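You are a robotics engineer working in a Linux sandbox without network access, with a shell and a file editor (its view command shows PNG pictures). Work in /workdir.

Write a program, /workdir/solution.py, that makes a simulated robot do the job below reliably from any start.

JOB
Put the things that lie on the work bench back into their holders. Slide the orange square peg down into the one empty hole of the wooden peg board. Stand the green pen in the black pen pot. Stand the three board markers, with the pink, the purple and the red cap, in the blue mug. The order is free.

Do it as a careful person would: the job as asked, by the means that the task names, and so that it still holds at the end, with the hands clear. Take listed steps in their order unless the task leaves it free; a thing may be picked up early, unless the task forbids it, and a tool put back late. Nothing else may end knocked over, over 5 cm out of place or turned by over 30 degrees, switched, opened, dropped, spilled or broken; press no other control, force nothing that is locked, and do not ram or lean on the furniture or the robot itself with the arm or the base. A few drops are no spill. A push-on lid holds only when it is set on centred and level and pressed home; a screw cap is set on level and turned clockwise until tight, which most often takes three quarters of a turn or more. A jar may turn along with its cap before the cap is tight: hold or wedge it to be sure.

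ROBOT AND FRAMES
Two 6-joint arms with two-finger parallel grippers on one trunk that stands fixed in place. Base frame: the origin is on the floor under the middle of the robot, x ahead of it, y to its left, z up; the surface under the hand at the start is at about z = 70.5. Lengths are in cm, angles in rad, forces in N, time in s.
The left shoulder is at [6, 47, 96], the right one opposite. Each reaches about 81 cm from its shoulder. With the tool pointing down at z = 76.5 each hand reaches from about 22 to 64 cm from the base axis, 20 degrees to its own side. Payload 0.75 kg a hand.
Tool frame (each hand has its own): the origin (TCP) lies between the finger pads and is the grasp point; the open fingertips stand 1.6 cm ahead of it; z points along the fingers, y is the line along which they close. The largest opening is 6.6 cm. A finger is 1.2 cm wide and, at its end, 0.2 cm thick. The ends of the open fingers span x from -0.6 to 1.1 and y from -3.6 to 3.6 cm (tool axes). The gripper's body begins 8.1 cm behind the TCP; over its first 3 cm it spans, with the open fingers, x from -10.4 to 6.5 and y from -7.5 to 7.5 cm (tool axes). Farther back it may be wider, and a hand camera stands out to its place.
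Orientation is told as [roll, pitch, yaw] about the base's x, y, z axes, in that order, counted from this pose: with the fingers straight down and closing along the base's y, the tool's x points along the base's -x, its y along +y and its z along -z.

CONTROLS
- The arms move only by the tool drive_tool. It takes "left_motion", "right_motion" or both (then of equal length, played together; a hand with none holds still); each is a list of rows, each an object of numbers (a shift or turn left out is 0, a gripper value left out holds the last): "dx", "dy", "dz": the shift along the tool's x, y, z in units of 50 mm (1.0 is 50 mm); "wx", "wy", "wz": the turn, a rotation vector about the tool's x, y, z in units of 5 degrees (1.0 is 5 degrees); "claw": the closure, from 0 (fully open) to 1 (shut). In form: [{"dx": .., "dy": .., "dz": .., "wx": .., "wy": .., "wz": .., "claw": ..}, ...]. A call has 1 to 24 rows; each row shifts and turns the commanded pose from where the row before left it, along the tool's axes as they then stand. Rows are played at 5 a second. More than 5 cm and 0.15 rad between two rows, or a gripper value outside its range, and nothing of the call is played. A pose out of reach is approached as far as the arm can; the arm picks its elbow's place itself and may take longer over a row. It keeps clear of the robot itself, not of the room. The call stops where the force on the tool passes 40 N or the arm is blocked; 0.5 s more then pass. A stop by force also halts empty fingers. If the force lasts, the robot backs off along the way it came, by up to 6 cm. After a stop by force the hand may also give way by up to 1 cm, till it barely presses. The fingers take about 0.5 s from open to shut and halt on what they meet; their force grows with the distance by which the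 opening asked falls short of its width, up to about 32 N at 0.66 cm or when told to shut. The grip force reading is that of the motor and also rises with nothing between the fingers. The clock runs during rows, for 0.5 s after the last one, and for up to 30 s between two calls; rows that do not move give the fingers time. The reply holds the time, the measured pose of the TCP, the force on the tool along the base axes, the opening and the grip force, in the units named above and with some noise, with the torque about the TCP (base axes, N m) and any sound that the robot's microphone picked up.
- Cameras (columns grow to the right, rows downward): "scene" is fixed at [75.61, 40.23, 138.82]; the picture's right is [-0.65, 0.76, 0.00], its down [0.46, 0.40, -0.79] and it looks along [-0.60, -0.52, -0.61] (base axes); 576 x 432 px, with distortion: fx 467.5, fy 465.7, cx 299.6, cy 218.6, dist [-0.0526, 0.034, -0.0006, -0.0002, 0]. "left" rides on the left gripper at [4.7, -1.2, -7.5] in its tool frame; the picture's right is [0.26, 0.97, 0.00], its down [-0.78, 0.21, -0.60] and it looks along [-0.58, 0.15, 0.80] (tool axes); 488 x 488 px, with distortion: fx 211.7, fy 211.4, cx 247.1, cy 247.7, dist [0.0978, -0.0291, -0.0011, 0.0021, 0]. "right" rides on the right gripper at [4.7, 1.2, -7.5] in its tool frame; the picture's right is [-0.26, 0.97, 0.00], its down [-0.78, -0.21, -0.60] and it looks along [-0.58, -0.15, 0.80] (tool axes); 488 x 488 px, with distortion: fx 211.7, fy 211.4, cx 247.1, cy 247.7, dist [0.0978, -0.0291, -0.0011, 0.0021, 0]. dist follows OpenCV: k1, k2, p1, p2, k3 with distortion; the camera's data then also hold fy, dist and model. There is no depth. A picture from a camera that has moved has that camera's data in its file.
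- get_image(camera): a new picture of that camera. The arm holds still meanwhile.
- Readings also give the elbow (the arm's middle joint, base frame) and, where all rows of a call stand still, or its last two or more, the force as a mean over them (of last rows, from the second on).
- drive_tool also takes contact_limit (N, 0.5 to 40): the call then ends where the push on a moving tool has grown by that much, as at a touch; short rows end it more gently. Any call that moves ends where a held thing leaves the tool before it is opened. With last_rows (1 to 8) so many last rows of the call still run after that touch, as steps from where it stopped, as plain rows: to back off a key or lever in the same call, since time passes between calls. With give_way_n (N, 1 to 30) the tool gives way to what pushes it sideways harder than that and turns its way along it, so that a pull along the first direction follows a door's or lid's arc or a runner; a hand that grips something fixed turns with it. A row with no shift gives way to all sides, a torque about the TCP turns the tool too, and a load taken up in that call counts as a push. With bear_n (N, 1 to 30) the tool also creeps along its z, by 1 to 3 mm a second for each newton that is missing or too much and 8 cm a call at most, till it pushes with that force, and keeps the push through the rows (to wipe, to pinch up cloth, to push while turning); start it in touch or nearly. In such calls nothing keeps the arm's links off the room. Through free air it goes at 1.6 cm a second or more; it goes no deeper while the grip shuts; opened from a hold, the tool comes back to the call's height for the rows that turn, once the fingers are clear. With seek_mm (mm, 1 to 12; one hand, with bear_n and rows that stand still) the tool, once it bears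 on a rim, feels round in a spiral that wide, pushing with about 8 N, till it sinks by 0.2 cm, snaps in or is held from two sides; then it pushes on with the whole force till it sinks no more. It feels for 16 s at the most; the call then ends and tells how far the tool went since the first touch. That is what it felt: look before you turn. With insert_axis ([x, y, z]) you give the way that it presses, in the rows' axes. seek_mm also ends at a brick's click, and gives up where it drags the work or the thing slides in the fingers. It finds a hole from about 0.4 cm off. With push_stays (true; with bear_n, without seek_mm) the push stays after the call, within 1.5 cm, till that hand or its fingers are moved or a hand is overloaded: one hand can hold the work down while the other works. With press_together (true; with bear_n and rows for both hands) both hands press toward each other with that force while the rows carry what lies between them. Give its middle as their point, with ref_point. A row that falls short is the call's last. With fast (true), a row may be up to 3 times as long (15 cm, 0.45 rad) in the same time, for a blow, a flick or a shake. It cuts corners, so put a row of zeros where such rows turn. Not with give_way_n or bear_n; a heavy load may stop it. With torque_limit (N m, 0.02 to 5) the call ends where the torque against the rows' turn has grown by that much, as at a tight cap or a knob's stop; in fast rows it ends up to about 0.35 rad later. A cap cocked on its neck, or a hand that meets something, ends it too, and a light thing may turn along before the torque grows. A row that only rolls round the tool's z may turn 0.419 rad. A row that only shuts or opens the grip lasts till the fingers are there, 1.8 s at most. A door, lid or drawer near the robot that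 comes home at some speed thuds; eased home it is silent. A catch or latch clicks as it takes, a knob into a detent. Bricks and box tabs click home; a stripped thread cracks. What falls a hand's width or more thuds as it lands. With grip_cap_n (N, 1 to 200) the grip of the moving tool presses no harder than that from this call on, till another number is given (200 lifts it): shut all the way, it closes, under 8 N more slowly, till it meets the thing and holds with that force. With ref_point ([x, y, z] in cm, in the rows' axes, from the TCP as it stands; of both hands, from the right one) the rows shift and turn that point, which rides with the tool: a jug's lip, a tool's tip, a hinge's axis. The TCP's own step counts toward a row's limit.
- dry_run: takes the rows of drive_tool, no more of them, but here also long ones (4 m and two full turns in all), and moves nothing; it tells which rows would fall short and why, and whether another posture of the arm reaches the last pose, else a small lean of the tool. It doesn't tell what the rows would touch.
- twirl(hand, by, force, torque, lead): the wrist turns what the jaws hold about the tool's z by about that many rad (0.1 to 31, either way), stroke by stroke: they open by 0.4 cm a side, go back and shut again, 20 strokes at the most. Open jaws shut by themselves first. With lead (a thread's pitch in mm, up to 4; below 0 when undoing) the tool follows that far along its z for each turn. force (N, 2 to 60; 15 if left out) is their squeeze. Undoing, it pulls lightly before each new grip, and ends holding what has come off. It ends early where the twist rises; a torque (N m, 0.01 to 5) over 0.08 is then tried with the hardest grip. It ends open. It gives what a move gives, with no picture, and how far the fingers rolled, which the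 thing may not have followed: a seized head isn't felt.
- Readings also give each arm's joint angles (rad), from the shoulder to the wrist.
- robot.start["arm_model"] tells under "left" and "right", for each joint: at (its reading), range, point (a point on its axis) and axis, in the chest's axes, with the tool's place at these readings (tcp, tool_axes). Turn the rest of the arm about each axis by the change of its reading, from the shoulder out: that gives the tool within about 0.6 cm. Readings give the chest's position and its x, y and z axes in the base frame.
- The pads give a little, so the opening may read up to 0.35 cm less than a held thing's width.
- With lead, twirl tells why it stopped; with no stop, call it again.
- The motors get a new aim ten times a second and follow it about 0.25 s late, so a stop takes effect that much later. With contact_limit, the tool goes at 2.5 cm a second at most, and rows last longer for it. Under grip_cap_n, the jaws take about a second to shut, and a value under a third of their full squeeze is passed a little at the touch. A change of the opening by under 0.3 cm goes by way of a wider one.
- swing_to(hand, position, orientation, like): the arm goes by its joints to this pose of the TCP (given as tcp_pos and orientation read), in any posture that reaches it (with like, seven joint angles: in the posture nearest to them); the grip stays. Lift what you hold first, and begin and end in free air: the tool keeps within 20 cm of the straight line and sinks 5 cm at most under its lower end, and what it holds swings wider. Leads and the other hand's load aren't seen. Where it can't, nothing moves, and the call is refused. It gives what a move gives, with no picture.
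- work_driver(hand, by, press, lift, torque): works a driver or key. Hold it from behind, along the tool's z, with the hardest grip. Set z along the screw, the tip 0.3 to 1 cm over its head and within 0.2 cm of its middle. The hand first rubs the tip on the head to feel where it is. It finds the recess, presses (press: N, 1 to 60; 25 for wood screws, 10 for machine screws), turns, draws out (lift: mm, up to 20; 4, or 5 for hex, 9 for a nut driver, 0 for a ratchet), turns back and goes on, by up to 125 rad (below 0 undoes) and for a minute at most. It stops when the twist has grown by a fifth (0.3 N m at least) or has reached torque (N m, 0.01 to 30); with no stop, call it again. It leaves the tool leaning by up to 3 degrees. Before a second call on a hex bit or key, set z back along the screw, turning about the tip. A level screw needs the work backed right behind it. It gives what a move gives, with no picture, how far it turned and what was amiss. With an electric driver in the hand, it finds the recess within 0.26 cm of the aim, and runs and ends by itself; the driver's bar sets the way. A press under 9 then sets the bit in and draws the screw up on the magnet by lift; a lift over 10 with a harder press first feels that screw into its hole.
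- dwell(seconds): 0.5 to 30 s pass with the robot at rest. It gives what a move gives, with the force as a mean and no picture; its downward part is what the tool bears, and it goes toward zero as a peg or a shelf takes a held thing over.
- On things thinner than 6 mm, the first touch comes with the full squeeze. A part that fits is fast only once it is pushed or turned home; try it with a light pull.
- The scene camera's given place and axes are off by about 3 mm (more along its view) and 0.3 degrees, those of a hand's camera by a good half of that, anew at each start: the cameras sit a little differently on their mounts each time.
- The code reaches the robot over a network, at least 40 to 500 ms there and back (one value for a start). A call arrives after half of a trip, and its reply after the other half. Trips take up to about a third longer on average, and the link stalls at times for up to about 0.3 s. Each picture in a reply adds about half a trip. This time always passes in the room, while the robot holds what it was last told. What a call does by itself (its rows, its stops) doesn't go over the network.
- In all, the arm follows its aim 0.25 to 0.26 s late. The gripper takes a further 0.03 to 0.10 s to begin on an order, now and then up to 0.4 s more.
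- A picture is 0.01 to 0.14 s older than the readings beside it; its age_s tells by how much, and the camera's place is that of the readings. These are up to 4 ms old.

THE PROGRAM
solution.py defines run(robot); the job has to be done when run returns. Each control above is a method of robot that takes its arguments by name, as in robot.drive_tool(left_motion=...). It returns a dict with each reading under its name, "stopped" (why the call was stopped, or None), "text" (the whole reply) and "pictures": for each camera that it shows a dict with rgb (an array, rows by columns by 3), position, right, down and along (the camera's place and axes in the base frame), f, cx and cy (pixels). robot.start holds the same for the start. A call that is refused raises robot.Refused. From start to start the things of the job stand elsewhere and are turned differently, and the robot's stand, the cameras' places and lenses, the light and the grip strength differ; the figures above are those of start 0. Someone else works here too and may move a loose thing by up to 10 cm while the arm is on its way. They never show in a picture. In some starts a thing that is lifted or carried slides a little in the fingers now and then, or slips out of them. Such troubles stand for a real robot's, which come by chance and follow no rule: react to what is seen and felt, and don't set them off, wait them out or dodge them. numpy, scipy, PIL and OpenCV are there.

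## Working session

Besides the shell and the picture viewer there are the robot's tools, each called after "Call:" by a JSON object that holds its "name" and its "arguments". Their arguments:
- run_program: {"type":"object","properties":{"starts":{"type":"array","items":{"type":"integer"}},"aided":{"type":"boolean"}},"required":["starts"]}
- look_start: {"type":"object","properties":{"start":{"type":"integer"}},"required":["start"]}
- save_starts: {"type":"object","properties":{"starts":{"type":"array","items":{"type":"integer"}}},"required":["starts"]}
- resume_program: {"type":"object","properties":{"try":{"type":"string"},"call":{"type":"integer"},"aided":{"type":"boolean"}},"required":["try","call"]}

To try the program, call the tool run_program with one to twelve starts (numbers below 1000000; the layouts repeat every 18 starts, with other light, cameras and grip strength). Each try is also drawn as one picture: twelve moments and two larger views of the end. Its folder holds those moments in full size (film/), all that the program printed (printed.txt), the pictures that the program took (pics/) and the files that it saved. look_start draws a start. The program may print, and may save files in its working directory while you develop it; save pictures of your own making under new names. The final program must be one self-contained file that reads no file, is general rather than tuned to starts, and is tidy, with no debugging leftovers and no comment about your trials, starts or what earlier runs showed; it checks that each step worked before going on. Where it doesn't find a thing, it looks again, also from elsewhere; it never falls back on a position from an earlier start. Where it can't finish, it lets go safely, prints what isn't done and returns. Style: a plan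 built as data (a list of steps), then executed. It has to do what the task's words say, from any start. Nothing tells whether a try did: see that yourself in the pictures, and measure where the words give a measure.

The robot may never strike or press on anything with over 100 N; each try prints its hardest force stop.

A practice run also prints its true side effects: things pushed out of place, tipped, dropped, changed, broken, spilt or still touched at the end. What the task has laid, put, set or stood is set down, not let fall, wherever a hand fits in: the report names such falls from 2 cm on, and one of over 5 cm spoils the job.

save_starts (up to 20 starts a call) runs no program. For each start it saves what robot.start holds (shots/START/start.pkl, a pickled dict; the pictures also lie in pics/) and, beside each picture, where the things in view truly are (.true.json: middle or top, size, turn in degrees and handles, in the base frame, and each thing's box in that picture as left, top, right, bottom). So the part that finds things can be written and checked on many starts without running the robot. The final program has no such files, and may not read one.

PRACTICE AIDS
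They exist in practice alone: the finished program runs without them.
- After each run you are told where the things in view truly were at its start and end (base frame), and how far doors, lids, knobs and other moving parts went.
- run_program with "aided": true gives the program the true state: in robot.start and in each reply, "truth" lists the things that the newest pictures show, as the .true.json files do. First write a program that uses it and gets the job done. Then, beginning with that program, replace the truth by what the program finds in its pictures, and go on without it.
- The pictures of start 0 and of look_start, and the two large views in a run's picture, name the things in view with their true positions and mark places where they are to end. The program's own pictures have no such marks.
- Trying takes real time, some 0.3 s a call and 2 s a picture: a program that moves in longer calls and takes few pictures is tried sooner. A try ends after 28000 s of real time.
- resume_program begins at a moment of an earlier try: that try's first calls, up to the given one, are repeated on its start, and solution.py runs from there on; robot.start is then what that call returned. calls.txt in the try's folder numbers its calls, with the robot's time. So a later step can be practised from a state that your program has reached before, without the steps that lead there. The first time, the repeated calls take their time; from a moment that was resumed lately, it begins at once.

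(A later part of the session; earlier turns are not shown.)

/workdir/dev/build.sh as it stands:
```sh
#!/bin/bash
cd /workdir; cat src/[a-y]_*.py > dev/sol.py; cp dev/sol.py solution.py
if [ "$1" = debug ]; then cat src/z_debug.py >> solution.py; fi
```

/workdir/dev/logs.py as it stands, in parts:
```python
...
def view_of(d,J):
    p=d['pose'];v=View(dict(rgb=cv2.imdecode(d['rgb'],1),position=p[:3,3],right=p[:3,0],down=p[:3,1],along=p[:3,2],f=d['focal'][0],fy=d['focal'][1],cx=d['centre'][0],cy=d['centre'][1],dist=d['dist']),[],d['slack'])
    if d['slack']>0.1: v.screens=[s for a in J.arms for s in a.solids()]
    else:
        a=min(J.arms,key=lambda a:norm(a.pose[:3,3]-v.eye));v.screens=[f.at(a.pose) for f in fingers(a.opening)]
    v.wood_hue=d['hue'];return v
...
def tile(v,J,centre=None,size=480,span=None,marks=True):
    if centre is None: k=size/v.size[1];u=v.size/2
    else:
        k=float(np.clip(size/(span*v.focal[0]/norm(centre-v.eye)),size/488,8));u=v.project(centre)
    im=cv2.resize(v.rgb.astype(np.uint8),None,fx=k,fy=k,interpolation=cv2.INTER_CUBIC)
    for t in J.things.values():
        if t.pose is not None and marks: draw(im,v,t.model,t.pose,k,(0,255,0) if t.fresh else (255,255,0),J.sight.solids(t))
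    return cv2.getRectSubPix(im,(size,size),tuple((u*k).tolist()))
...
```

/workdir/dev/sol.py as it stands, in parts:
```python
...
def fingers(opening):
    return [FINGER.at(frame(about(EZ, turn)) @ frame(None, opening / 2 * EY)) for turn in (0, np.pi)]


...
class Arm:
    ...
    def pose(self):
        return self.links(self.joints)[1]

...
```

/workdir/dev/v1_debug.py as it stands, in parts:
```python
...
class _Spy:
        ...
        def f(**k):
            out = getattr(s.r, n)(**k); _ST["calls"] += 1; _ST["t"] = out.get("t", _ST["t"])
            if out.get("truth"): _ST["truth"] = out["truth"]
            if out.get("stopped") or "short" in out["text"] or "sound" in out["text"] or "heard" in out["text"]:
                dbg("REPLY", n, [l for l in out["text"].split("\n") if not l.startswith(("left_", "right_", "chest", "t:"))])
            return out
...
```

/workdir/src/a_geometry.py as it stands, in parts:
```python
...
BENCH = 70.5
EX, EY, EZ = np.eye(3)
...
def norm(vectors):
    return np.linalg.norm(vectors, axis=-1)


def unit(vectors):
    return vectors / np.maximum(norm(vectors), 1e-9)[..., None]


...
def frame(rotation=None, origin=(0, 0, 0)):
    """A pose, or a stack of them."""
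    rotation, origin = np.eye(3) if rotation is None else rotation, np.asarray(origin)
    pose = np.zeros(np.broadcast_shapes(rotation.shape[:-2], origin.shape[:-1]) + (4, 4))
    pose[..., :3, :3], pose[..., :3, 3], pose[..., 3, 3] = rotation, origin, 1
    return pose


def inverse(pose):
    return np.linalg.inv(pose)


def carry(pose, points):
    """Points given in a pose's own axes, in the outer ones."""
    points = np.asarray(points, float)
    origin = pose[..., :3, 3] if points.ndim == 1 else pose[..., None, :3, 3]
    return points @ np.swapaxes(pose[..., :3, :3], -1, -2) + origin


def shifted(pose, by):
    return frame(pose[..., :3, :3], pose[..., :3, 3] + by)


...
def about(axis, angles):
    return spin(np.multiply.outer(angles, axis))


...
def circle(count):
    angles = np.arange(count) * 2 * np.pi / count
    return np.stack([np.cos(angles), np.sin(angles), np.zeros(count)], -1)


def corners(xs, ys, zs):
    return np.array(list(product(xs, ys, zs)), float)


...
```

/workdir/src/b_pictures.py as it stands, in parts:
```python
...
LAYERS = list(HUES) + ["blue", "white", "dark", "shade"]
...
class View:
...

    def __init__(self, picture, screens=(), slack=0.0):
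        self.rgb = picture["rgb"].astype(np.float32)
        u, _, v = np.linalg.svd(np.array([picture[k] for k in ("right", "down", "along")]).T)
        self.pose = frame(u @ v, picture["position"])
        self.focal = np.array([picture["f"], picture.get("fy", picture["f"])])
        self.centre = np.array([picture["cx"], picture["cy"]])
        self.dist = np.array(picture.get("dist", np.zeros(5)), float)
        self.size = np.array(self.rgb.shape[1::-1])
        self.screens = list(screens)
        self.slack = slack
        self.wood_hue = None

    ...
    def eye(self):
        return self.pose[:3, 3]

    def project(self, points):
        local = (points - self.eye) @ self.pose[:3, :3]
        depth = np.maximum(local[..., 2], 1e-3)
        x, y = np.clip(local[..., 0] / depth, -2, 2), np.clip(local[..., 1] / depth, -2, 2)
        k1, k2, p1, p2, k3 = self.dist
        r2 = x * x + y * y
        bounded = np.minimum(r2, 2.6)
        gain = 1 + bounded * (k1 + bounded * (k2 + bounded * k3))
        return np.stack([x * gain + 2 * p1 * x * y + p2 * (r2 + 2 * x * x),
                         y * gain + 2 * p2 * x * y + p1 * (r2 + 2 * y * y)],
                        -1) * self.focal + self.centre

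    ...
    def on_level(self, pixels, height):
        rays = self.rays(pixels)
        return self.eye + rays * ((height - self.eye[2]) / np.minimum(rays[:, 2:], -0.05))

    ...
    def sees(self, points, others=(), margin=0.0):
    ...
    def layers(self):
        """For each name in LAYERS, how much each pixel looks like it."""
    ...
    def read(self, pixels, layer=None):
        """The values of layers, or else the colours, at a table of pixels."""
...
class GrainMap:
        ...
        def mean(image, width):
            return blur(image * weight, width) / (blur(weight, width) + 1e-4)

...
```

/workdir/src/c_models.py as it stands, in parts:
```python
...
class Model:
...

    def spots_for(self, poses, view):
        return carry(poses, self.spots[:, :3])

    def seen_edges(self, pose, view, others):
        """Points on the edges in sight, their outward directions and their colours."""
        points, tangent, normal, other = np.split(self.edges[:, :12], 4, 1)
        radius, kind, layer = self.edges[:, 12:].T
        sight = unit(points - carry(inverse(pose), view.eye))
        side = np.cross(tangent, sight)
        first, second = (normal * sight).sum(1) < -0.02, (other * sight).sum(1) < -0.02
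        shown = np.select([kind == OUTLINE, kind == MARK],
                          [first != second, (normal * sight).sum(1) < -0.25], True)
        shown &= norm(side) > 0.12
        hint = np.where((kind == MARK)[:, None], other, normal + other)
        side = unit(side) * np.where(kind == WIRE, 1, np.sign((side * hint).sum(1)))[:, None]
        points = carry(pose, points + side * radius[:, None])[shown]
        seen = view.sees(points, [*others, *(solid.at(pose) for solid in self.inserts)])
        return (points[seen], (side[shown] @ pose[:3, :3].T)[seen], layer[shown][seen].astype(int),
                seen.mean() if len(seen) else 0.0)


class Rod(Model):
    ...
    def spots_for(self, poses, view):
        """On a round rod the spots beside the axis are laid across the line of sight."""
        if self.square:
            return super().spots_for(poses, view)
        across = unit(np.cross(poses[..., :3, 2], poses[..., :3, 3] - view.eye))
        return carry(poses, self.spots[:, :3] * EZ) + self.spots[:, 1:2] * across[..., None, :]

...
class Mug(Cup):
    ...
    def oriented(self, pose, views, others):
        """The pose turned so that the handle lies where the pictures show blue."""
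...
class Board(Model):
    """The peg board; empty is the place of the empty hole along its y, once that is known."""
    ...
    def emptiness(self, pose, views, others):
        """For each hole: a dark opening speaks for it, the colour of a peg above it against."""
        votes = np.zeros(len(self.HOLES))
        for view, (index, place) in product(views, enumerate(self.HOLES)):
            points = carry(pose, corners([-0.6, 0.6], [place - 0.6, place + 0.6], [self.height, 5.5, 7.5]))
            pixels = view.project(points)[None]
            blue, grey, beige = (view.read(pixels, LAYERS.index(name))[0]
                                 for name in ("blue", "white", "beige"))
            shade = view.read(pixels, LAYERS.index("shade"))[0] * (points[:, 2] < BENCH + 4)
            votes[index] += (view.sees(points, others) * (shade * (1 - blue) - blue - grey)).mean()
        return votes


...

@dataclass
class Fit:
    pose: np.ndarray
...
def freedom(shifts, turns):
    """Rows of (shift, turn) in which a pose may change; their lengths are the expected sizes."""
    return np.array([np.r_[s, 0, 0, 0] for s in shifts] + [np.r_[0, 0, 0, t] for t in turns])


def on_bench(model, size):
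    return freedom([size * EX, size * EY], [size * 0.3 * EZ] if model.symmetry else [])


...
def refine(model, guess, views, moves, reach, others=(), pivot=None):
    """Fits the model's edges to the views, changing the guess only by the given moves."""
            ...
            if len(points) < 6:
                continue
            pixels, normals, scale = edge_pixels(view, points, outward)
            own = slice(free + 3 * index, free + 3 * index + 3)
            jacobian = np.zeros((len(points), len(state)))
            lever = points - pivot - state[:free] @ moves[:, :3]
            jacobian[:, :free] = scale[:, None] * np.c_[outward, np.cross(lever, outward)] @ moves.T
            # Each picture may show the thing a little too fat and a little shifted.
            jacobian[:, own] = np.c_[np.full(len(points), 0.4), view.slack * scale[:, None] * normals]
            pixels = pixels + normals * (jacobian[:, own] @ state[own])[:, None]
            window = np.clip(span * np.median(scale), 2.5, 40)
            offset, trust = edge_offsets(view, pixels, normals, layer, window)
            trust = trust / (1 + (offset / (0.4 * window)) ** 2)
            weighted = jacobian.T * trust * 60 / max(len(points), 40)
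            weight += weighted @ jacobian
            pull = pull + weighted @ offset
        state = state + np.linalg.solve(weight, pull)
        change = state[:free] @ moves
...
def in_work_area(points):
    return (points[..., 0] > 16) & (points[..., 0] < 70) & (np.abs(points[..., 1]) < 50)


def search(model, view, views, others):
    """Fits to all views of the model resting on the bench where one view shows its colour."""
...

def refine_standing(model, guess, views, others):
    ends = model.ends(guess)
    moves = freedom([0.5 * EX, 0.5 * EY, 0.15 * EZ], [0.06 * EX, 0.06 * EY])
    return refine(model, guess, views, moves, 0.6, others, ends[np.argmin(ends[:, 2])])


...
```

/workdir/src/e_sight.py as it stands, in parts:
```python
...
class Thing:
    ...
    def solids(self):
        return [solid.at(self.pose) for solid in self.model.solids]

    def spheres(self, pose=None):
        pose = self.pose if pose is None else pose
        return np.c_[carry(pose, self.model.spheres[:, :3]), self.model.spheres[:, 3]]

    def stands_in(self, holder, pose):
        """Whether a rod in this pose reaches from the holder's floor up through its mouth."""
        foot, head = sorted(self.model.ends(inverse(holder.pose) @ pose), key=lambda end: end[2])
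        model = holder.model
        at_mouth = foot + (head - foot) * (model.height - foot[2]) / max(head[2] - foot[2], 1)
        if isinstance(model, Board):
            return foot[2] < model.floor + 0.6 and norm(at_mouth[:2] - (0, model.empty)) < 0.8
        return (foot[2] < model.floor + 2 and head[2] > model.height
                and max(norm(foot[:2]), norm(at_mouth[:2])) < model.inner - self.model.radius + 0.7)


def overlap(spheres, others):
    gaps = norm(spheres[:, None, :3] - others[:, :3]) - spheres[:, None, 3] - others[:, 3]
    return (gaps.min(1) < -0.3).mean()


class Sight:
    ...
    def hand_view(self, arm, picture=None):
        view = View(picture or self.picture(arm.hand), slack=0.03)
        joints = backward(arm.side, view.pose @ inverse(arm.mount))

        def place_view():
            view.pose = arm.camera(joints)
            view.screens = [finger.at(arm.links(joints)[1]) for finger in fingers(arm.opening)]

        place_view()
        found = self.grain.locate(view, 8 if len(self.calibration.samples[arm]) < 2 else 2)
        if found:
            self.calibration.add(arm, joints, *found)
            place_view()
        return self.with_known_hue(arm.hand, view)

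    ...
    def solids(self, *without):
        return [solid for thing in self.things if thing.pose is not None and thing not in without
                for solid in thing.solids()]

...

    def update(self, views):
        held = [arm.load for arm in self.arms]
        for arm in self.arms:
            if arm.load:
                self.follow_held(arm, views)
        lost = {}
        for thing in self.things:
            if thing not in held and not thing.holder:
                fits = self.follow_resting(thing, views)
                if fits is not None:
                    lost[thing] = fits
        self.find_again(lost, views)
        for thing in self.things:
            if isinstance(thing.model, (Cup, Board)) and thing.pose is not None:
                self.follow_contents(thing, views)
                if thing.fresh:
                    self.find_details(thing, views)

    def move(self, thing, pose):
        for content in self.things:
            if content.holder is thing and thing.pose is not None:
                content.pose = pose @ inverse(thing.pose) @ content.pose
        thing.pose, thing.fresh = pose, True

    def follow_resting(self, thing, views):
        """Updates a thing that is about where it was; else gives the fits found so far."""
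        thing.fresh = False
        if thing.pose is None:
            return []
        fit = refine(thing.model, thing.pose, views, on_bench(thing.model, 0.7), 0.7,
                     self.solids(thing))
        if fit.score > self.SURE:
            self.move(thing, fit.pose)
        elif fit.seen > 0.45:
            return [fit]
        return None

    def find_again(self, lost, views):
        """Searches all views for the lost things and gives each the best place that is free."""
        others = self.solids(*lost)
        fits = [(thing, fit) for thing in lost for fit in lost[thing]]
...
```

View /workdir/start0/pics/000_scene.png

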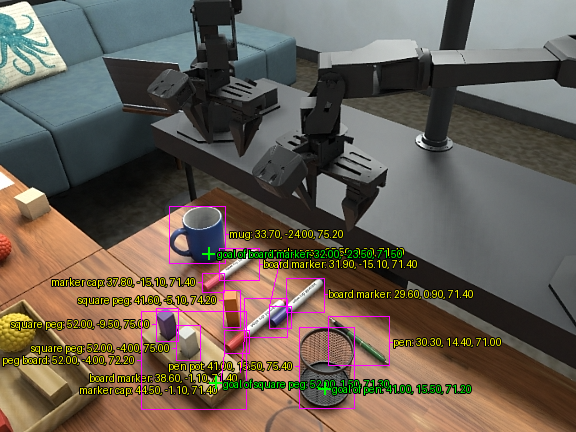

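```bash
cd /workdir && ls runs/007_start1 runs/007_start1/film && grep -v nudge runs/007_start1/log.txt | cut -c1-220 | head -120
```

```text
runs/007_start1:
calls.txt
film
film.png
log.pkl
log.txt
pics
printed.txt
solution.py

runs/007_start1/film:
00_0s.png
01_44s.png
02_91s.png
03_124s.png
04_164s.png
05_223s.png
06_289s.png
07_342s.png
08_406s.png
09_422s.png
10_481s.png
11_528s.png
[  3   3.2] look#0 3.6s peg board at [51.94  1.48 70.5 ]; blue mug at [ 45.25 -26.39  70.5 ]; pen pot at [44.58 18.59 70.5 ]; orange peg at [45.42  8.58 74.25]; green pen at [31.71 16.69 71.  ]; pink marker at [32.29 -9.
[  3   3.2]   calib right 1 pred 0.42/1.94 res 0.04/0.05
[  6  18.3]   calib right 2 pred 0.22/0.30 res 0.07/0.11
[  9  29.2]   calib right 3 pred 0.07/0.15 res 0.06/0.11
[ 11  34.8]   calib right 4 pred 0.11/0.23 res 0.08/0.12
[ 12  34.8] look#1 1.4s orange peg moved [-0.46  0.49  0.  ]
[ 12  34.8]   calib left 1 pred 0.76/0.93 res 0.18/0.20
[ 18  61.3]   calib left 2 pred 0.71/0.29 res 0.11/0.14
[ 21  72.0]   calib left 3 pred 0.34/0.34 res 0.15/0.20
[ 23  77.5]   calib left 4 pred 0.12/0.25 res 0.06/0.11
[ 24  77.5] look#2 1.2s 
[ 24  77.5] PRINT done: get to know bench
[ 25  77.5] look#3 0.6s 
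[ 25  77.5] TAKE orange peg left end-1 d2.5 a25 f-1 cost0.0 at[44.97  8.74 76.73] q[ 0.92  1.09  0.82 -0.4   1.43  2.07]
[ 30  95.2]   calib left 5 pred 0.40/0.24 res 0.08/0.12
[ 31  95.2] look#4 1.5s green pen moved [-0.27  0.48  0.  ]
[ 37 108.8] took width 2.09
[ 37 108.8] aim left end-1 d2.5 a25 f-1 cost0.3 at[51.46  7.06 77.6 ] q[ 0.82  0.95  1.06 -0.41  0.88  1.06]
[ 40 117.0]   calib left 6 pred 0.09/0.08 res 0.05/0.05
[ 41 117.0] look#5 1.4s pen pot unseen; HOLD orange peg d[ 0.19 -0.05  0.52] [ 0.1  3.1 -0. ]
[ 41 117.0] aim left end-1 d3.0 a28 f-1 cost0.2 at[51.2   7.2  78.12] q[ 0.84  0.92  1.13 -0.49  0.83  1.14]
[ 46 126.5]   calib left 7 pred 0.22/0.67 res 0.25/0.65
[ 47 126.5] look#6 1.4s pen pot unseen; HOLD orange peg d[0.04 0.04 0.15] [ 0.1 -0.4  0.2]
[ 47 126.5] aim left end-1 d3.1 a28 f-1 cost0.1 at[51.15  7.17 78.28] q[ 0.84  0.92  1.12 -0.48  0.84  1.14]
[ 55 141.0] LET GO foot [51.74  7.3  71.54] width 2.09
[ 59 148.0]   calib left 8 pred 0.05/0.16 res 0.05/0.14
[ 60 148.0] look#7 2.0s 
[ 60 148.0] PRINT done: put orange peg in the peg board
[ 61 148.0] look#8 1.0s green pen moved [-0.36  1.05  0.  ]
[ 61 148.0] TAKE pink marker right end+1 d-5.1 a90 f+1 cost0.0 at[27.12 -9.47 72.22] q[ 1.06  0.69  1.77 -0.02  0.68  1.04]
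[ 70 185.5]   calib right 5 pred 0.17/0.27 res 0.04/0.18
[ 71 185.5] look#9 1.2s green pen moved [ 0.27 -0.89  0.  ]
[ 77 199.3] took width 1.51
[ 77 199.3] aim right end+1 d-5.1 a90 f+1 cost0.0 at[ 45.99 -27.85  84.15] q[ 0.88  0.91  1.53 -1.23  1.67 -0.67]
[ 80 210.4]   calib none
[ 81 210.4] look#10 2.7s HOLD pink marker d[-0.66 -0.07  0.  ] [0.  1.8 0.3]
[ 81 210.4] aim right end+1 d-5.8 a88 f+1 cost0.2 at[ 46.13 -28.1   84.8 ] q[ 0.88  0.87  1.55 -1.22  1.65 -0.69]
[ 88 224.7]   calib none
[ 89 224.7] look#11 3.5s pink marker unseen; HOLD pink marker d[0. 0. 0.] [0. 0. 0.]
[ 89 224.7] LET GO foot [ 45.55 -27.05  72.03] width 1.51
[ 93 236.0]   calib none
[ 94 236.0] look#12 1.3s pink marker moved [ 0.23 -0.43 -0.27]
[ 94 236.0] PRINT done: put pink marker in the blue mug
[ 95 236.0] look#13 0.7s 
[ 95 236.0] TAKE purple marker right end+1 d-5.1 a90 f+1 cost1.8 at[25.16  6.5  72.22] q[ 1.23  1.08  0.93 -0.02  1.12  1.2 ]
[100 254.9]   calib right 6 pred 0.12/0.40 res 0.12/0.35
[101 254.9] look#14 1.4s orange peg moved [-0.29 -0.24 -0.48]
[107 269.4] took width 1.51
[107 269.4] aim right end+1 d-5.0 a90 f+1 cost0.4 at[ 45.8  -24.62  84.14] q[ 0.84  0.67  2.25 -2.29  1.3  -0.17]
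[112 288.6]   calib none
[113 288.6] look#15 1.1s HOLD purple marker d[-0.05  0.03 -0.02] [-0.  -0.2 -0.1]
[113 288.6] aim right end+1 d-5.1 a90 f+1 cost0.4 at[ 45.83 -24.63  84.18] q[ 0.84  0.67  2.25 -2.3   1.31 -0.17]
[122 306.1]   calib none
[123 306.1] look#16 1.3s pink marker moved [-0.37  0.21 -0.27]; HOLD purple marker d[0.15 0.65 0.84] [-0.6  7.  -4.9]
[123 306.1] LET GO foot [ 46.95 -25.85  72.01] width 1.5
[127 316.9]   calib right 7 pred 0.39/0.50 res 0.37/0.53
[128 316.9] look#17 1.4s pink marker moved [ 0.1  -0.47 -0.14]; purple marker unseen
[128 316.9] PRINT done: put purple marker in the blue mug
[129 316.9] look#18 0.9s purple marker moved [ 0.19  0.69 -0.03]
[129 316.9] TAKE red marker right end+1 d-5.3 a80 f+1 cost0.1 at[33.8   4.39 72.3 ] q[ 1.13  1.08  0.93 -0.2   1.05  1.16]
[135 340.9]   calib right 8 pred 0.13/0.09 res 0.11/0.09
[136 340.9] look#19 1.7s orange peg moved [-0.01 -0.55 -0.15]
[144 357.9] took width 1.53
[144 357.9] aim right end+1 d-5.3 a80 f+1 cost0.6 at[ 42.42 -27.07  84.4 ] q[ 0.25  0.6   2.5   2.57  1.38 -0.  ]
[150 385.0]   calib none
[151 385.0] look#20 3.5s pen pot moved [ 0.05 -0.59  0.  ]; pink marker unseen; HOLD red marker d[-0.04  0.01  0.01] [-0.   0.4 -0.2]
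[151 385.0] aim right end+1 d-5.4 a80 f+1 cost0.6 at[ 42.5  -26.61  84.45] q[0.27 0.59 2.49 2.59 1.36 0.  ]
[162 407.7]   calib none
[163 407.7] look#21 3.2s pink marker moved [-1.34 -0.36  0.06]; purple marker unseen; HOLD red marker d[ 0.11 -0.06  0.1 ] [0.1 1.2 0.6]
[163 407.7] LET GO foot [ 43.57 -25.69  71.97] width 1.53
[167 420.0]   calib right 9 pred 0.19/0.43 res 0.19/0.31
[168 420.0] look#22 1.3s blue mug moved [ 0.08 -0.55  0.  ]; purple marker unseen
[168 420.0] PRINT done: put red marker in the blue mug
[169 420.0] look#23 0.8s pen pot moved [0.06 0.54 0.  ]; purple marker unseen
[169 420.0] TAKE green pen left end-1 d4.9 a90 f-1 cost1.1 at[32.02 11.22 72.22] q[ 0.94  0.73  1.67  0.    0.75 -0.57]
[177 453.8]   calib left 9 pred 0.16/0.12 res 0.08/0.08
[178 453.8] look#24 1.2s green pen moved [-0.2   0.49  0.  ]; purple marker unseen
[184 467.2] took width 1.08
[184 467.2] aim left end-1 d4.9 a90 f-1 cost0.0 at[46.45 17.24 83.65] q[ 0.23  0.94  1.48  1.46  1.51 -2.27]
[188 480.2]   calib none
[189 480.2] look#25 2.8s blue mug moved [-0.27  0.66  0.  ]; purple marker moved [-0.36  1.51 -0.04]; red marker moved [ 0.31  0.33 -0.32]; HOLD green pen d[-0.03  0.02  0.11] [-0.1  0.2 -0.4]
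[189 480.2] aim left end-1 d4.9 a90 f-1 cost0.1 at[46.44 17.31 83.63] q[ 0.23  0.94  1.48  1.46  1.51 -2.28]
[196 495.0]   calib none
[197 495.0] look#26 3.6s HOLD green pen d[-0.04 -0.12 -1.43] [ 0.1 12.7 -0.3]
[197 495.0] LET GO foot [45.7  20.57 72.24] width 1.08
[201 507.1]   calib none
[202 507.1] look#27 1.0s green pen unseen
[202 507.1] PRINT done: put green pen in the pen pot
[206 527.7] PRINT all done
```

```bash
cd /workdir && python - <<'EOF'
import re
def sub(path, old, new, count=1):
    s=open(path).read()
    assert old in s, (path, old[:60])
    open(path,'w').write(s.replace(old,new,count))

# ---- pictures: slack grows with the distance for a hand's camera
sub('src/b_pictures.py','''    def project(self, points):''','''    def slack_at(self, point):
        """How far beside its true place the picture may show this point."""
        return max(self.slack, min(0.03 * (norm(point - self.eye) / 15) ** 2, 0.2 + (self.slack < 0.1)))

    def project(self, points):''')

c='src/c_models.py'
sub(c,'''        sight = unit(points - carry(inverse(pose), view.eye))
        side = np.cross(tangent, sight)
''','''        offset = points - carry(inverse(pose), view.eye)
        sight = unit(offset)
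        side = np.cross(tangent, sight)
        nearness = np.minimum(radius / (norm(np.cross(tangent, offset)) + 1e-6), 1)[:, None]
''')
sub(c,'''        shown &= norm(side) > 0.12
''','''        shown &= (norm(side) > 0.12) & (nearness[:, 0] < 0.8)
''')
sub(c,'''        points = carry(pose, points + side * radius[:, None])[shown]
''','''        side = side * np.sqrt(1 - nearness ** 2) + nearness * np.cross(tangent, side)
        points = carry(pose, points + side * radius[:, None])[shown]
''')
sub(c,'''view.slack * scale[:, None] * normals]''','''
                                     view.slack_at(pivot) * scale[:, None] * normals]''')
s=open(c).read()
s=s.replace("np.c_[np.full(len(points), 0.4), \n","np.c_[np.full(len(points), 0.4),\n")
s=s.replace('''            blue, grey, beige = (view.read(pixels, LAYERS.index(name))[0]
                                 for name in ("blue", "white", "beige"))
            shade = view.read(pixels, LAYERS.index("shade"))[0] * (points[:, 2] < BENCH + 4)
            votes[index] += (view.sees(points, others) * (shade * (1 - blue) - blue - grey)).mean()
''','''            blue, white, shade = (view.read(pixels, LAYERS.index(name))[0]
                                  for name in ("blue", "white", "shade"))
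            opening = shade * (1 - blue) * (points[:, 2] < BENCH + 4)
            votes[index] += (view.sees(points, others) * (opening - blue - white)).mean()
''')
i=s.index('def refine_standing')
s=s[:i]+'''def candidates(model, poses, views, others, count):
    """Those of a rod's poses, well apart from each other, that suit the colours in all views."""
    colours, weights = model.spots[:, 3:].T
    scores, ends = np.zeros(len(poses)), model.ends(poses)
    for view in views:
        spots = model.spots_for(poses, view)
        seen = view.sees(spots.reshape(-1, 3), others).reshape(len(poses), -1)
        scores += (seen * (view.read(view.project(spots), colours) - 0.3 * (weights > 0))) @ weights
    for _ in range(count):
        best = np.argmax(scores)
        yield poses[best]
        scores[norm(ends - ends[best]).max(-1) < 1.3] = -np.inf


def along(axes, middles):
    """Poses whose z lies along these axes and whose x points as far down as it can."""
    across = unit(np.cross(axes, 1e-3 * EX - EZ))
    return frame(np.stack([np.cross(across, axes), across, axes], -1), middles)


def refine_standing(model, guess, views, others):
    ends = model.ends(guess)
    moves = freedom([0.5 * EX, 0.5 * EY, 0.15 * EZ], [0.06 * EX, 0.06 * EY])
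    return refine(model, guess, views, moves, 0.6, others, ends[np.argmin(ends[:, 2])])


def search_cup(model, upward, cup, place, views, others):
    """Fits of a rod that stands anyhow in the cup at this place; upward is 1 or -1 for its z."""
    disc = np.vstack([0 * EZ, circle(7) / 3, circle(14) / 1.5, circle(28)])
    disc = disc * (cup.inner - model.radius)
    feet = np.repeat(disc, len(disc), 0) + cup.floor * EZ
    axes = unit(np.tile(disc, (len(disc), 1)) + cup.height * EZ - feet)
    feet = feet + place + model.radius * norm(axes[:, :2])[:, None] * EZ
    poses = along(upward * axes, feet + axes * model.length / 2)
    return [refine_standing(model, guess, views, others)
            for guess in candidates(model, poses, views, others, 5)]


def search_aslant(model, views, others):
    """Fits of a rod that lies on or leans against something, from where two views show its colour."""
    colour, spot = model.anchor
    layer, (first, second) = LAYERS.index(colour), views
    pixels = np.argwhere(first.layers[layer] * first.open_area > 0.5)[:, ::-1]
    pixels = np.random.default_rng(0).permutation(pixels)[:400]
    if not len(pixels):
        return []
    anchors = np.vstack([first.on_level(pixels, BENCH + up) for up in np.arange(0.5, 12, 0.5)])
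    shown = (second.read(second.project(anchors)[None], layer)[0] > 0.4) & in_work_area(anchors)
    anchors = np.random.default_rng(0).permutation(np.unique(anchors[shown].round(), axis=0))[:40]
    axes = np.vstack([np.cos(slope) * circle(48) + np.sin(slope) * EZ
                      for slope in np.arange(-7, 8) * 0.14])
    poses = along(axes, anchors[:, None] - spot[2] * axes).reshape(-1, 4, 4)
    poses = poses[model.ends(poses)[..., 2].min(-1) > BENCH - 0.3]
    if not len(poses):
        return []
    fits = []
    for guess in candidates(model, poses, views, others, 4):
        fits.append(refine_aslant(model, guess, views, others, 1.2))
    return fits


def refine_aslant(model, guess, views, others, size):
    turns = guess[:3, :2 + model.square].T
    return refine(model, guess, views, freedom(size * np.eye(3), 0.2 * size * turns), size, others)


def fit_held(model, pose, tool, views, others):
    """The fit of a rod between the tool's fingers, where it may have slid and turned."""
    x, y, z = tool[:3, :3].T
    moves = freedom([0.4 * x, 0.1 * y, 0.25 * z], [0.02 * x, 0.12 * y, 0.02 * z])
    pivot = carry(tool, 0.8 * EZ)
    best = refine(model, pose, views, moves, 0.7, others, pivot)
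    if best.score < SURE:
        slip, turn, depth = corners(np.arange(-3, 3.1, 0.5), np.arange(-22, 23) * 0.07, [-0.6, 0, 0.6]).T
        poses = (frame(about(y, turn), pivot + depth[:, None] * z)
                 @ shifted(pose, slip[:, None] * pose[:3, 2] - pivot))
        fit = max((refine(model, guess, views, moves, 0.7, others, pivot)
                   for guess in candidates(model, poses, views, others, 5)), key=lambda f: f.score)
        if fit.score > best.score + 0.1:
            return fit
    return best


'''
s=s.replace('''@dataclass
class Fit:''','''SURE, LIKELY = 0.82, 0.66     # scores of a fit


@dataclass
class Fit:''')
open(c,'w').write(s)
EOF
grep -n "nearness" src/c_models.py
```

```text
66:        nearness = np.minimum(radius / (norm(np.cross(tangent, offset)) + 1e-6), 1)[:, None]
70:        shown &= (norm(side) > 0.12) & (nearness[:, 0] < 0.8)
73:        side = side * np.sqrt(1 - nearness ** 2) + nearness * np.cross(tangent, side)
```

```bash
cd /workdir && python - <<'EOF'
def sub(path, old, new, count=1):
    s=open(path).read()
    assert old in s, (path, old[:60])
    open(path,'w').write(s.replace(old,new,count))
b='src/b_pictures.py'
sub(b,'''        return max(self.slack, min(0.03 * (norm(point - self.eye) / 15) ** 2, 0.2 + (self.slack < 0.1)))''',
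'''        return self.slack * max(norm(point - self.eye) / self.range, 1) ** 2''')
sub(b,'''screens=(), slack=0.0):''','''screens=(), slack=0.0, good_up_to=np.inf):''')
sub(b,'''        self.slack = slack
''','''        self.slack, self.range = slack, good_up_to
''')
e='src/e_sight.py'
s=open(e).read()
s=s.replace('''    SURE, LIKELY = 0.82, 0.66

''','').replace('slack=0.03)','slack=0.03, good_up_to=15)')
i=s.index('    def update(self, views):')
s=s[:i]+'''    def update(self, views):
        held = [arm.load for arm in self.arms]
        for arm in self.arms:
            if arm.load:
                self.follow_held(arm, views)
        resting = [thing for thing in self.things if thing not in held and not thing.holder]
        fits = {thing: self.follow_resting(thing, views) for thing in resting}
        self.find_again({thing: fits[thing] for thing in resting if not thing.fresh}, views)
        for holder in self.holders():
            self.follow_contents(holder, views)
            if holder.fresh:
                self.find_details(holder, views)
        self.find_again({thing: Fit(thing.pose, 0, 0, 0) for thing in self.things
                         if thing.holder and not thing.fresh}, views)

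    def holders(self):
        return [thing for thing in self.things
                if not isinstance(thing.model, Rod) and thing.pose is not None]

    def contents(self, holder):
        return [thing for thing in self.things if thing.holder is holder]

    def move(self, thing, pose):
        for content in self.contents(thing):
            content.pose = pose @ inverse(thing.pose) @ content.pose
        thing.pose, thing.fresh, thing.holder = pose, True, None
        if isinstance(thing.model, Rod):
            thing.holder = next((h for h in self.holders() if thing.stands_in(h, pose)), None)

    def follow_resting(self, thing, views):
        """Updates a thing that is about where it was; gives its fit there."""
        thing.fresh = False
        if thing.pose is None:
            return None
        model, others = thing.model, self.solids(thing)
        if len(views) > 1 and not model.is_on_bench(thing.pose):
            fit = refine_aslant(model, thing.pose, views, others, 0.6)
        else:
            fit = refine(model, thing.pose, views, on_bench(model, 0.7), 0.7, others)
        if fit.score > SURE:
            self.move(thing, fit.pose)
        return fit

    def offers(self, thing, at_old_place, views, others):
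        """Places where the thing may be now, each with the margin by which it convinces."""
        model = thing.model
        gone = at_old_place is None or at_old_place.seen > 0.45
        offers = [(fit.score - (LIKELY if gone else SURE), fit.pose)
                  for view in views for fit in search(model, view, views, others)]
        if gone and at_old_place:
            offers.append((at_old_place.score - LIKELY + 0.05 * (at_old_place.score > LIKELY),
                           at_old_place.pose))
        best = max([margin for margin, _ in offers], default=0)
        if gone and isinstance(model, Rod) and best < SURE - LIKELY:
            fits = search_aslant(model, views, others) if len(views) > 1 else []
            for cup, upward in product(self.holders(), (1, -1) if best <= 0 else ()):
                if isinstance(cup.model, Cup):
                    fits += search_cup(model, upward, cup.model, cup.pose[:3, 3], views, others)
            offers += [(fit.score - LIKELY - 0.08, fit.pose) for fit in fits]
        return offers

    def find_again(self, lost, views):
        """Searches all views for the lost things and gives each the best place that is free."""
        others = self.solids(*lost)
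        offers = [(margin, thing, pose) for thing in lost
                  for margin, pose in self.offers(thing, lost[thing], views, others) if margin > 0]
        for _, thing, pose in sorted(offers, key=lambda offer: -offer[0]):
            taken = [other.spheres() for other in self.things if other.pose is not None
                     and other.holder is not thing and (other.fresh or other not in lost)]
            if not thing.fresh and all(overlap(thing.spheres(pose), other) < 0.2 for other in taken):
                self.move(thing, pose)

    def find_details(self, holder, views):
        model, others = holder.model, self.solids(holder)
        if isinstance(model, Mug):
            holder.pose = model.oriented(holder.pose, views, others)
        if isinstance(model, Board) and not self.contents(holder):
            votes = model.emptiness(holder.pose, views, others)
            if np.diff(np.sort(votes))[-1] > 0.25 and model.HOLES[np.argmax(votes)] != model.empty:
                holder.model = Board(model.HOLES[np.argmax(votes)])

    def follow_contents(self, holder, views):
        """Updates what stands in a holder; a rod in a cup may have leaned over to anywhere."""
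        contents = self.contents(holder)
        fits = {thing: refine_standing(thing.model, thing.pose, views, self.solids(thing))
                for thing in contents}
        doubtful = [thing for thing in contents
                    if fits[thing].score < SURE or not thing.stands_in(holder, fits[thing].pose)]
        for thing in contents:
            thing.fresh = thing not in doubtful
            if thing.fresh:
                thing.pose = fits[thing].pose
        found = [(thing, fits[thing], 0.04) for thing in doubtful]
        if holder.fresh and isinstance(holder.model, Cup):
            others = self.solids(*doubtful)
            found += [(thing, fit, 0) for thing in doubtful for fit in search_cup(
                thing.model, np.sign(thing.pose[2, 2]), holder.model, holder.pose[:3, 3], views, others)]
        for thing, fit, _ in sorted(found, key=lambda offer: -offer[1].score - offer[2]):
            taken = [other.spheres() for other in contents if other.fresh]
            if (not thing.fresh and fit.score > LIKELY and thing.stands_in(holder, fit.pose)
                    and all(overlap(thing.spheres(fit.pose), other) < 0.4 for other in taken)):
                thing.pose, thing.fresh = fit.pose, True

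    def follow_held(self, arm, views):
        """Measures how the held thing sits between the fingers."""
        thing, tool = arm.load, arm.pose
        thing.pose = tool @ inverse(arm.grip)
        fit = fit_held(thing.model, thing.pose, tool, views, self.solids(thing))
        thing.fresh = fit.score > LIKELY
        if thing.fresh:
            thing.pose, arm.grip = fit.pose, inverse(fit.pose) @ tool


'''
s=s.replace("return foot[2] < model.floor + 0.6 and norm(at_mouth[:2] - (0, model.empty)) < 0.8",
"return (model.empty is not None and foot[2] < model.floor + 0.6\n                    and norm(at_mouth[:2] - (0, model.empty)) < 0.8)")
open(e,'w').write(s)
sub('src/c_models.py','''    def spots_for(self, poses, view):
        return carry(poses, self.spots[:, :3])
''','''    def is_on_bench(self, pose):
        return any(np.allclose(pose[2], stance[2], atol=0.02) for stance in self.stances)

    def spots_for(self, poses, view):
        return carry(poses, self.spots[:, :3])
''')
sub('dev/logs.py',"[],d['slack'])","[],d['slack'],15 if d['slack']<0.1 else np.inf)")
EOF
dev/build.sh && cd dev && time python replay.py 007
```

```text
 0 1 3.4s boar 0.97 enan | mug 0.91* e0.3 | pot 0.91* e0.3 | peg 1.00* e0.8 | pen 0.93* e0.4 | pink 0.92* e0.3 | purp 0.88* e0.2 | red 0.85* e0.2
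 1 2 1.4s boar 0.94 e0.3 | mug 0.93 e0.3 | pot 0.91 e0.2 | peg 0.89 e0.3 | pen 0.95 e0.5 | pink 0.95 e0.1 | purp 0.96 e0.1 | red 0.93 e0.1
 2 2 1.1s boar 0.94 e0.2 | mug 0.93 e0.3 | pot 0.91 e0.3 | peg 0.84 e0.3 | pen 0.91 e0.5 | pink 0.97 e0.2 | purp 0.86 e0.2 | red 0.92 e0.1
 3 1 0.6s boar 0.96 e0.3 | mug 0.93 e0.2 | pot 0.90 e0.3 | peg 1.01 e0.3 | pen 0.86 e0.6 | pink 0.90 e0.3 | purp 0.86 e0.2 | red 0.84 e0.2
 4 2 1.1s boar 0.94 e0.2 | mug 0.93 e0.2 | pot 0.91 e0.4 | peg 0.91 e0.2 | pen 0.91 e0.2 | pink 0.90 e0.3 | purp 0.86 e0.2 | red 0.85 e0.2
 5 2 1.6s boar 0.91 e0.2 | mug 0.93 e0.3 | pot? 0.39* e0.4 | pegH 0.92 e0.3 | pen 0.85 e0.6 | pink 0.89 e0.3 | purp 0.86 e0.2 | red 0.84 e0.2
 6 2 2.0s boar 0.87 e0.2 | mug 0.93 e0.2 | pot? 0.39* e0.4 | pegH 0.94 e0.2 | pen 0.80* e0.8 | pink 0.89 e0.3 | purp 0.86 e0.2 | red 0.83 e0.2
 7 2 2.3s boar 0.88 e0.2 | mug 0.93 e0.2 | pot? 0.60* e0.4 | pegS 0.95 e0.3 | pen 0.82* e0.7 | pink 0.89 e0.3 | purp 0.86 e0.2 | red 0.82 e0.2
 8 1 1.5s boar 0.91 e0.3 | mug 0.93 e0.2 | pot? 0.39* e0.4 | pegS 0.95 e0.3 | pen 0.90* e0.9 | pink 0.89 e0.3 | purp 0.86 e0.2 | red 0.82* e0.2
 9 2 1.2s boar 0.91 e0.3 | mug 0.93 e0.1 | pot 0.94 e0.3 | pegS 0.93 e0.3 | pen 0.96 e0.3 | pink 0.96 e0.2 | purp 1.01 e0.2 | red 0.84 e0.2
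10 2 1.2s boar 0.94 e0.3 | mug 0.91 e0.1 | pot 0.94 e0.3 | pegS 0.91 e0.3 | pen 0.89 e0.5 | pinkH 0.86 e0.1 | purp 1.02 e0.2 | red 0.84 e0.2
11 2 1.6s boar 0.95 e0.3 | mug 0.88 e0.1 | pot 0.94 e0.3 | pegS 0.92 e0.3 | pen 0.87 e0.6 | pinkH 0.76* e0.1 | purp 1.01 e0.2 | red 0.86 e0.2
12 2 1.5s boar 0.94 e0.3 | mug 0.91 e0.1 | pot 0.93 e0.3 | pegS 0.91 e0.3 | pen 0.86 e0.7 | pinkS 0.77* e0.2 | purp 0.93 e0.2 | red 0.84 e0.2
13 1 0.6s boar 0.94 e0.3 | mug 0.96 e0.3 | pot 0.94 e0.3 | pegS 0.91 e0.3 | pen 0.86 e0.7 | pinkS 0.90 e0.3 | purp 0.93 e0.2 | red 0.83 e0.2
14 2 1.2s boar 0.89 e0.3 | mug 0.96 e0.2 | pot 0.94 e0.3 | pegS 0.92 e0.2 | pen 0.84 e0.6 | pinkS 0.88 e0.3 | purp 0.95 e0.2 | red 0.90 e0.1
15 2 0.9s boar 0.95 e0.3 | mug 0.93 e0.2 | pot 0.94 e0.3 | pegS 0.91 e0.3 | pen 0.86 e0.7 | pinkS 0.89 e0.4 | purpH 0.89 e0.2 | red 0.88 e0.1
16 2 0.9s boar 0.94 e0.3 | mug 0.88 e0.0 | pot 0.93 e0.3 | pegS 0.92 e0.3 | pen 0.85 e0.7 | pinkS 0.93 e0.2 | purpH 0.86 e0.2 | red 0.86 e0.1
17 2 2.0s boar 0.94 e0.3 | mug 0.91 e0.1 | pot 0.93 e0.4 | pegS 0.91 e0.3 | pen 0.86 e0.7 | pinkS? 0.55* e1.3 | purpS 0.79* e0.3 | red 0.88 e0.1
18 1 1.4s boar 0.94 e0.3 | mug 0.95 e0.3 | pot 0.93 e0.4 | pegS 0.91 e0.3 | pen 0.86 e0.7 | pinkS? 0.65* e1.3 | purpS 0.88* e0.5 | red 0.88 e0.1
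19 2 2.4s boar 0.88 e0.2 | mug 0.94 e0.3 | pot 0.91 e0.4 | pegS 0.91 e0.3 | pen 0.76* e0.6 | pinkS 0.76* e0.3 | purpS 0.88 e0.5 | red 0.90 e0.2
20 2 2.2s boar 0.95 e0.3 | mug 0.97 e0.3 | pot 0.90 e0.4 | pegS 0.93 e0.3 | pen 0.86 e0.6 | pinkS? 0.63* e0.3 | purpS 0.79* e0.5 | redH 0.87 e0.2
21 2 3.1s boar 0.89 e0.3 | mug 0.94 e0.2 | pot 0.86 e0.5 | pegS 0.95 e0.3 | pen 0.92 e0.7 | pinkS 0.81* e0.9 | purpS 0.88* e0.2 | redH 0.78* e0.2
22 2 3.0s boar 0.89 e0.2 | mug 0.99 e0.3 | pot 0.90 e0.3 | pegS 0.92 e0.2 | pen 0.85 e0.7 | pinkS? 0.66* e0.8 | purpS 0.80* e0.3 | redS 0.79* e0.6
23 1 0.8s boar 0.95 e0.3 | mug 0.97 e0.3 | pot 0.94 e0.3 | pegS 0.92 e0.3 | pen 0.85 e0.7 | pinkS 0.90* e1.1 | purpS 0.84 e0.4 | redS 0.82 e0.7
24 2 1.7s boar 0.93 e0.2 | mug 0.93 e0.3 | pot 0.87 e0.4 | pegS 0.97 e0.3 | pen 1.01 e0.2 | pinkS 0.88 e1.1 | purpS 0.85 e0.4 | redS 0.82* e0.7
25 2 2.9s boar 0.92 e0.3 | mug 0.96 e0.2 | pot 0.91 e0.4 | pegS 0.94 e0.3 | penH 0.73* e0.2 | pinkS 0.70* e1.0 | purpS 0.86 e0.3 | redS 0.70* e0.6
26 2 4.0s boar 0.85 e0.1 | mug 0.97 e0.3 | pot? 0.87* e0.4 | pegS 0.90 e0.4 | penH 0.76* e0.8 | pinkS 0.75* e1.2 | purpS 0.70* e0.3 | redS 0.76* e1.8
27 2 2.2s boar 0.93 e0.3 | mug 0.93 e0.2 | pot 0.92 e0.4 | pegS 0.92 e0.3 | penS 0.75* e2.8 | pinkS 0.70* e1.1 | purpS 0.86 e0.3 | redS 0.70* e1.8
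real	0m52.607s
user	1m0.252s
sys	0m0.578s
```

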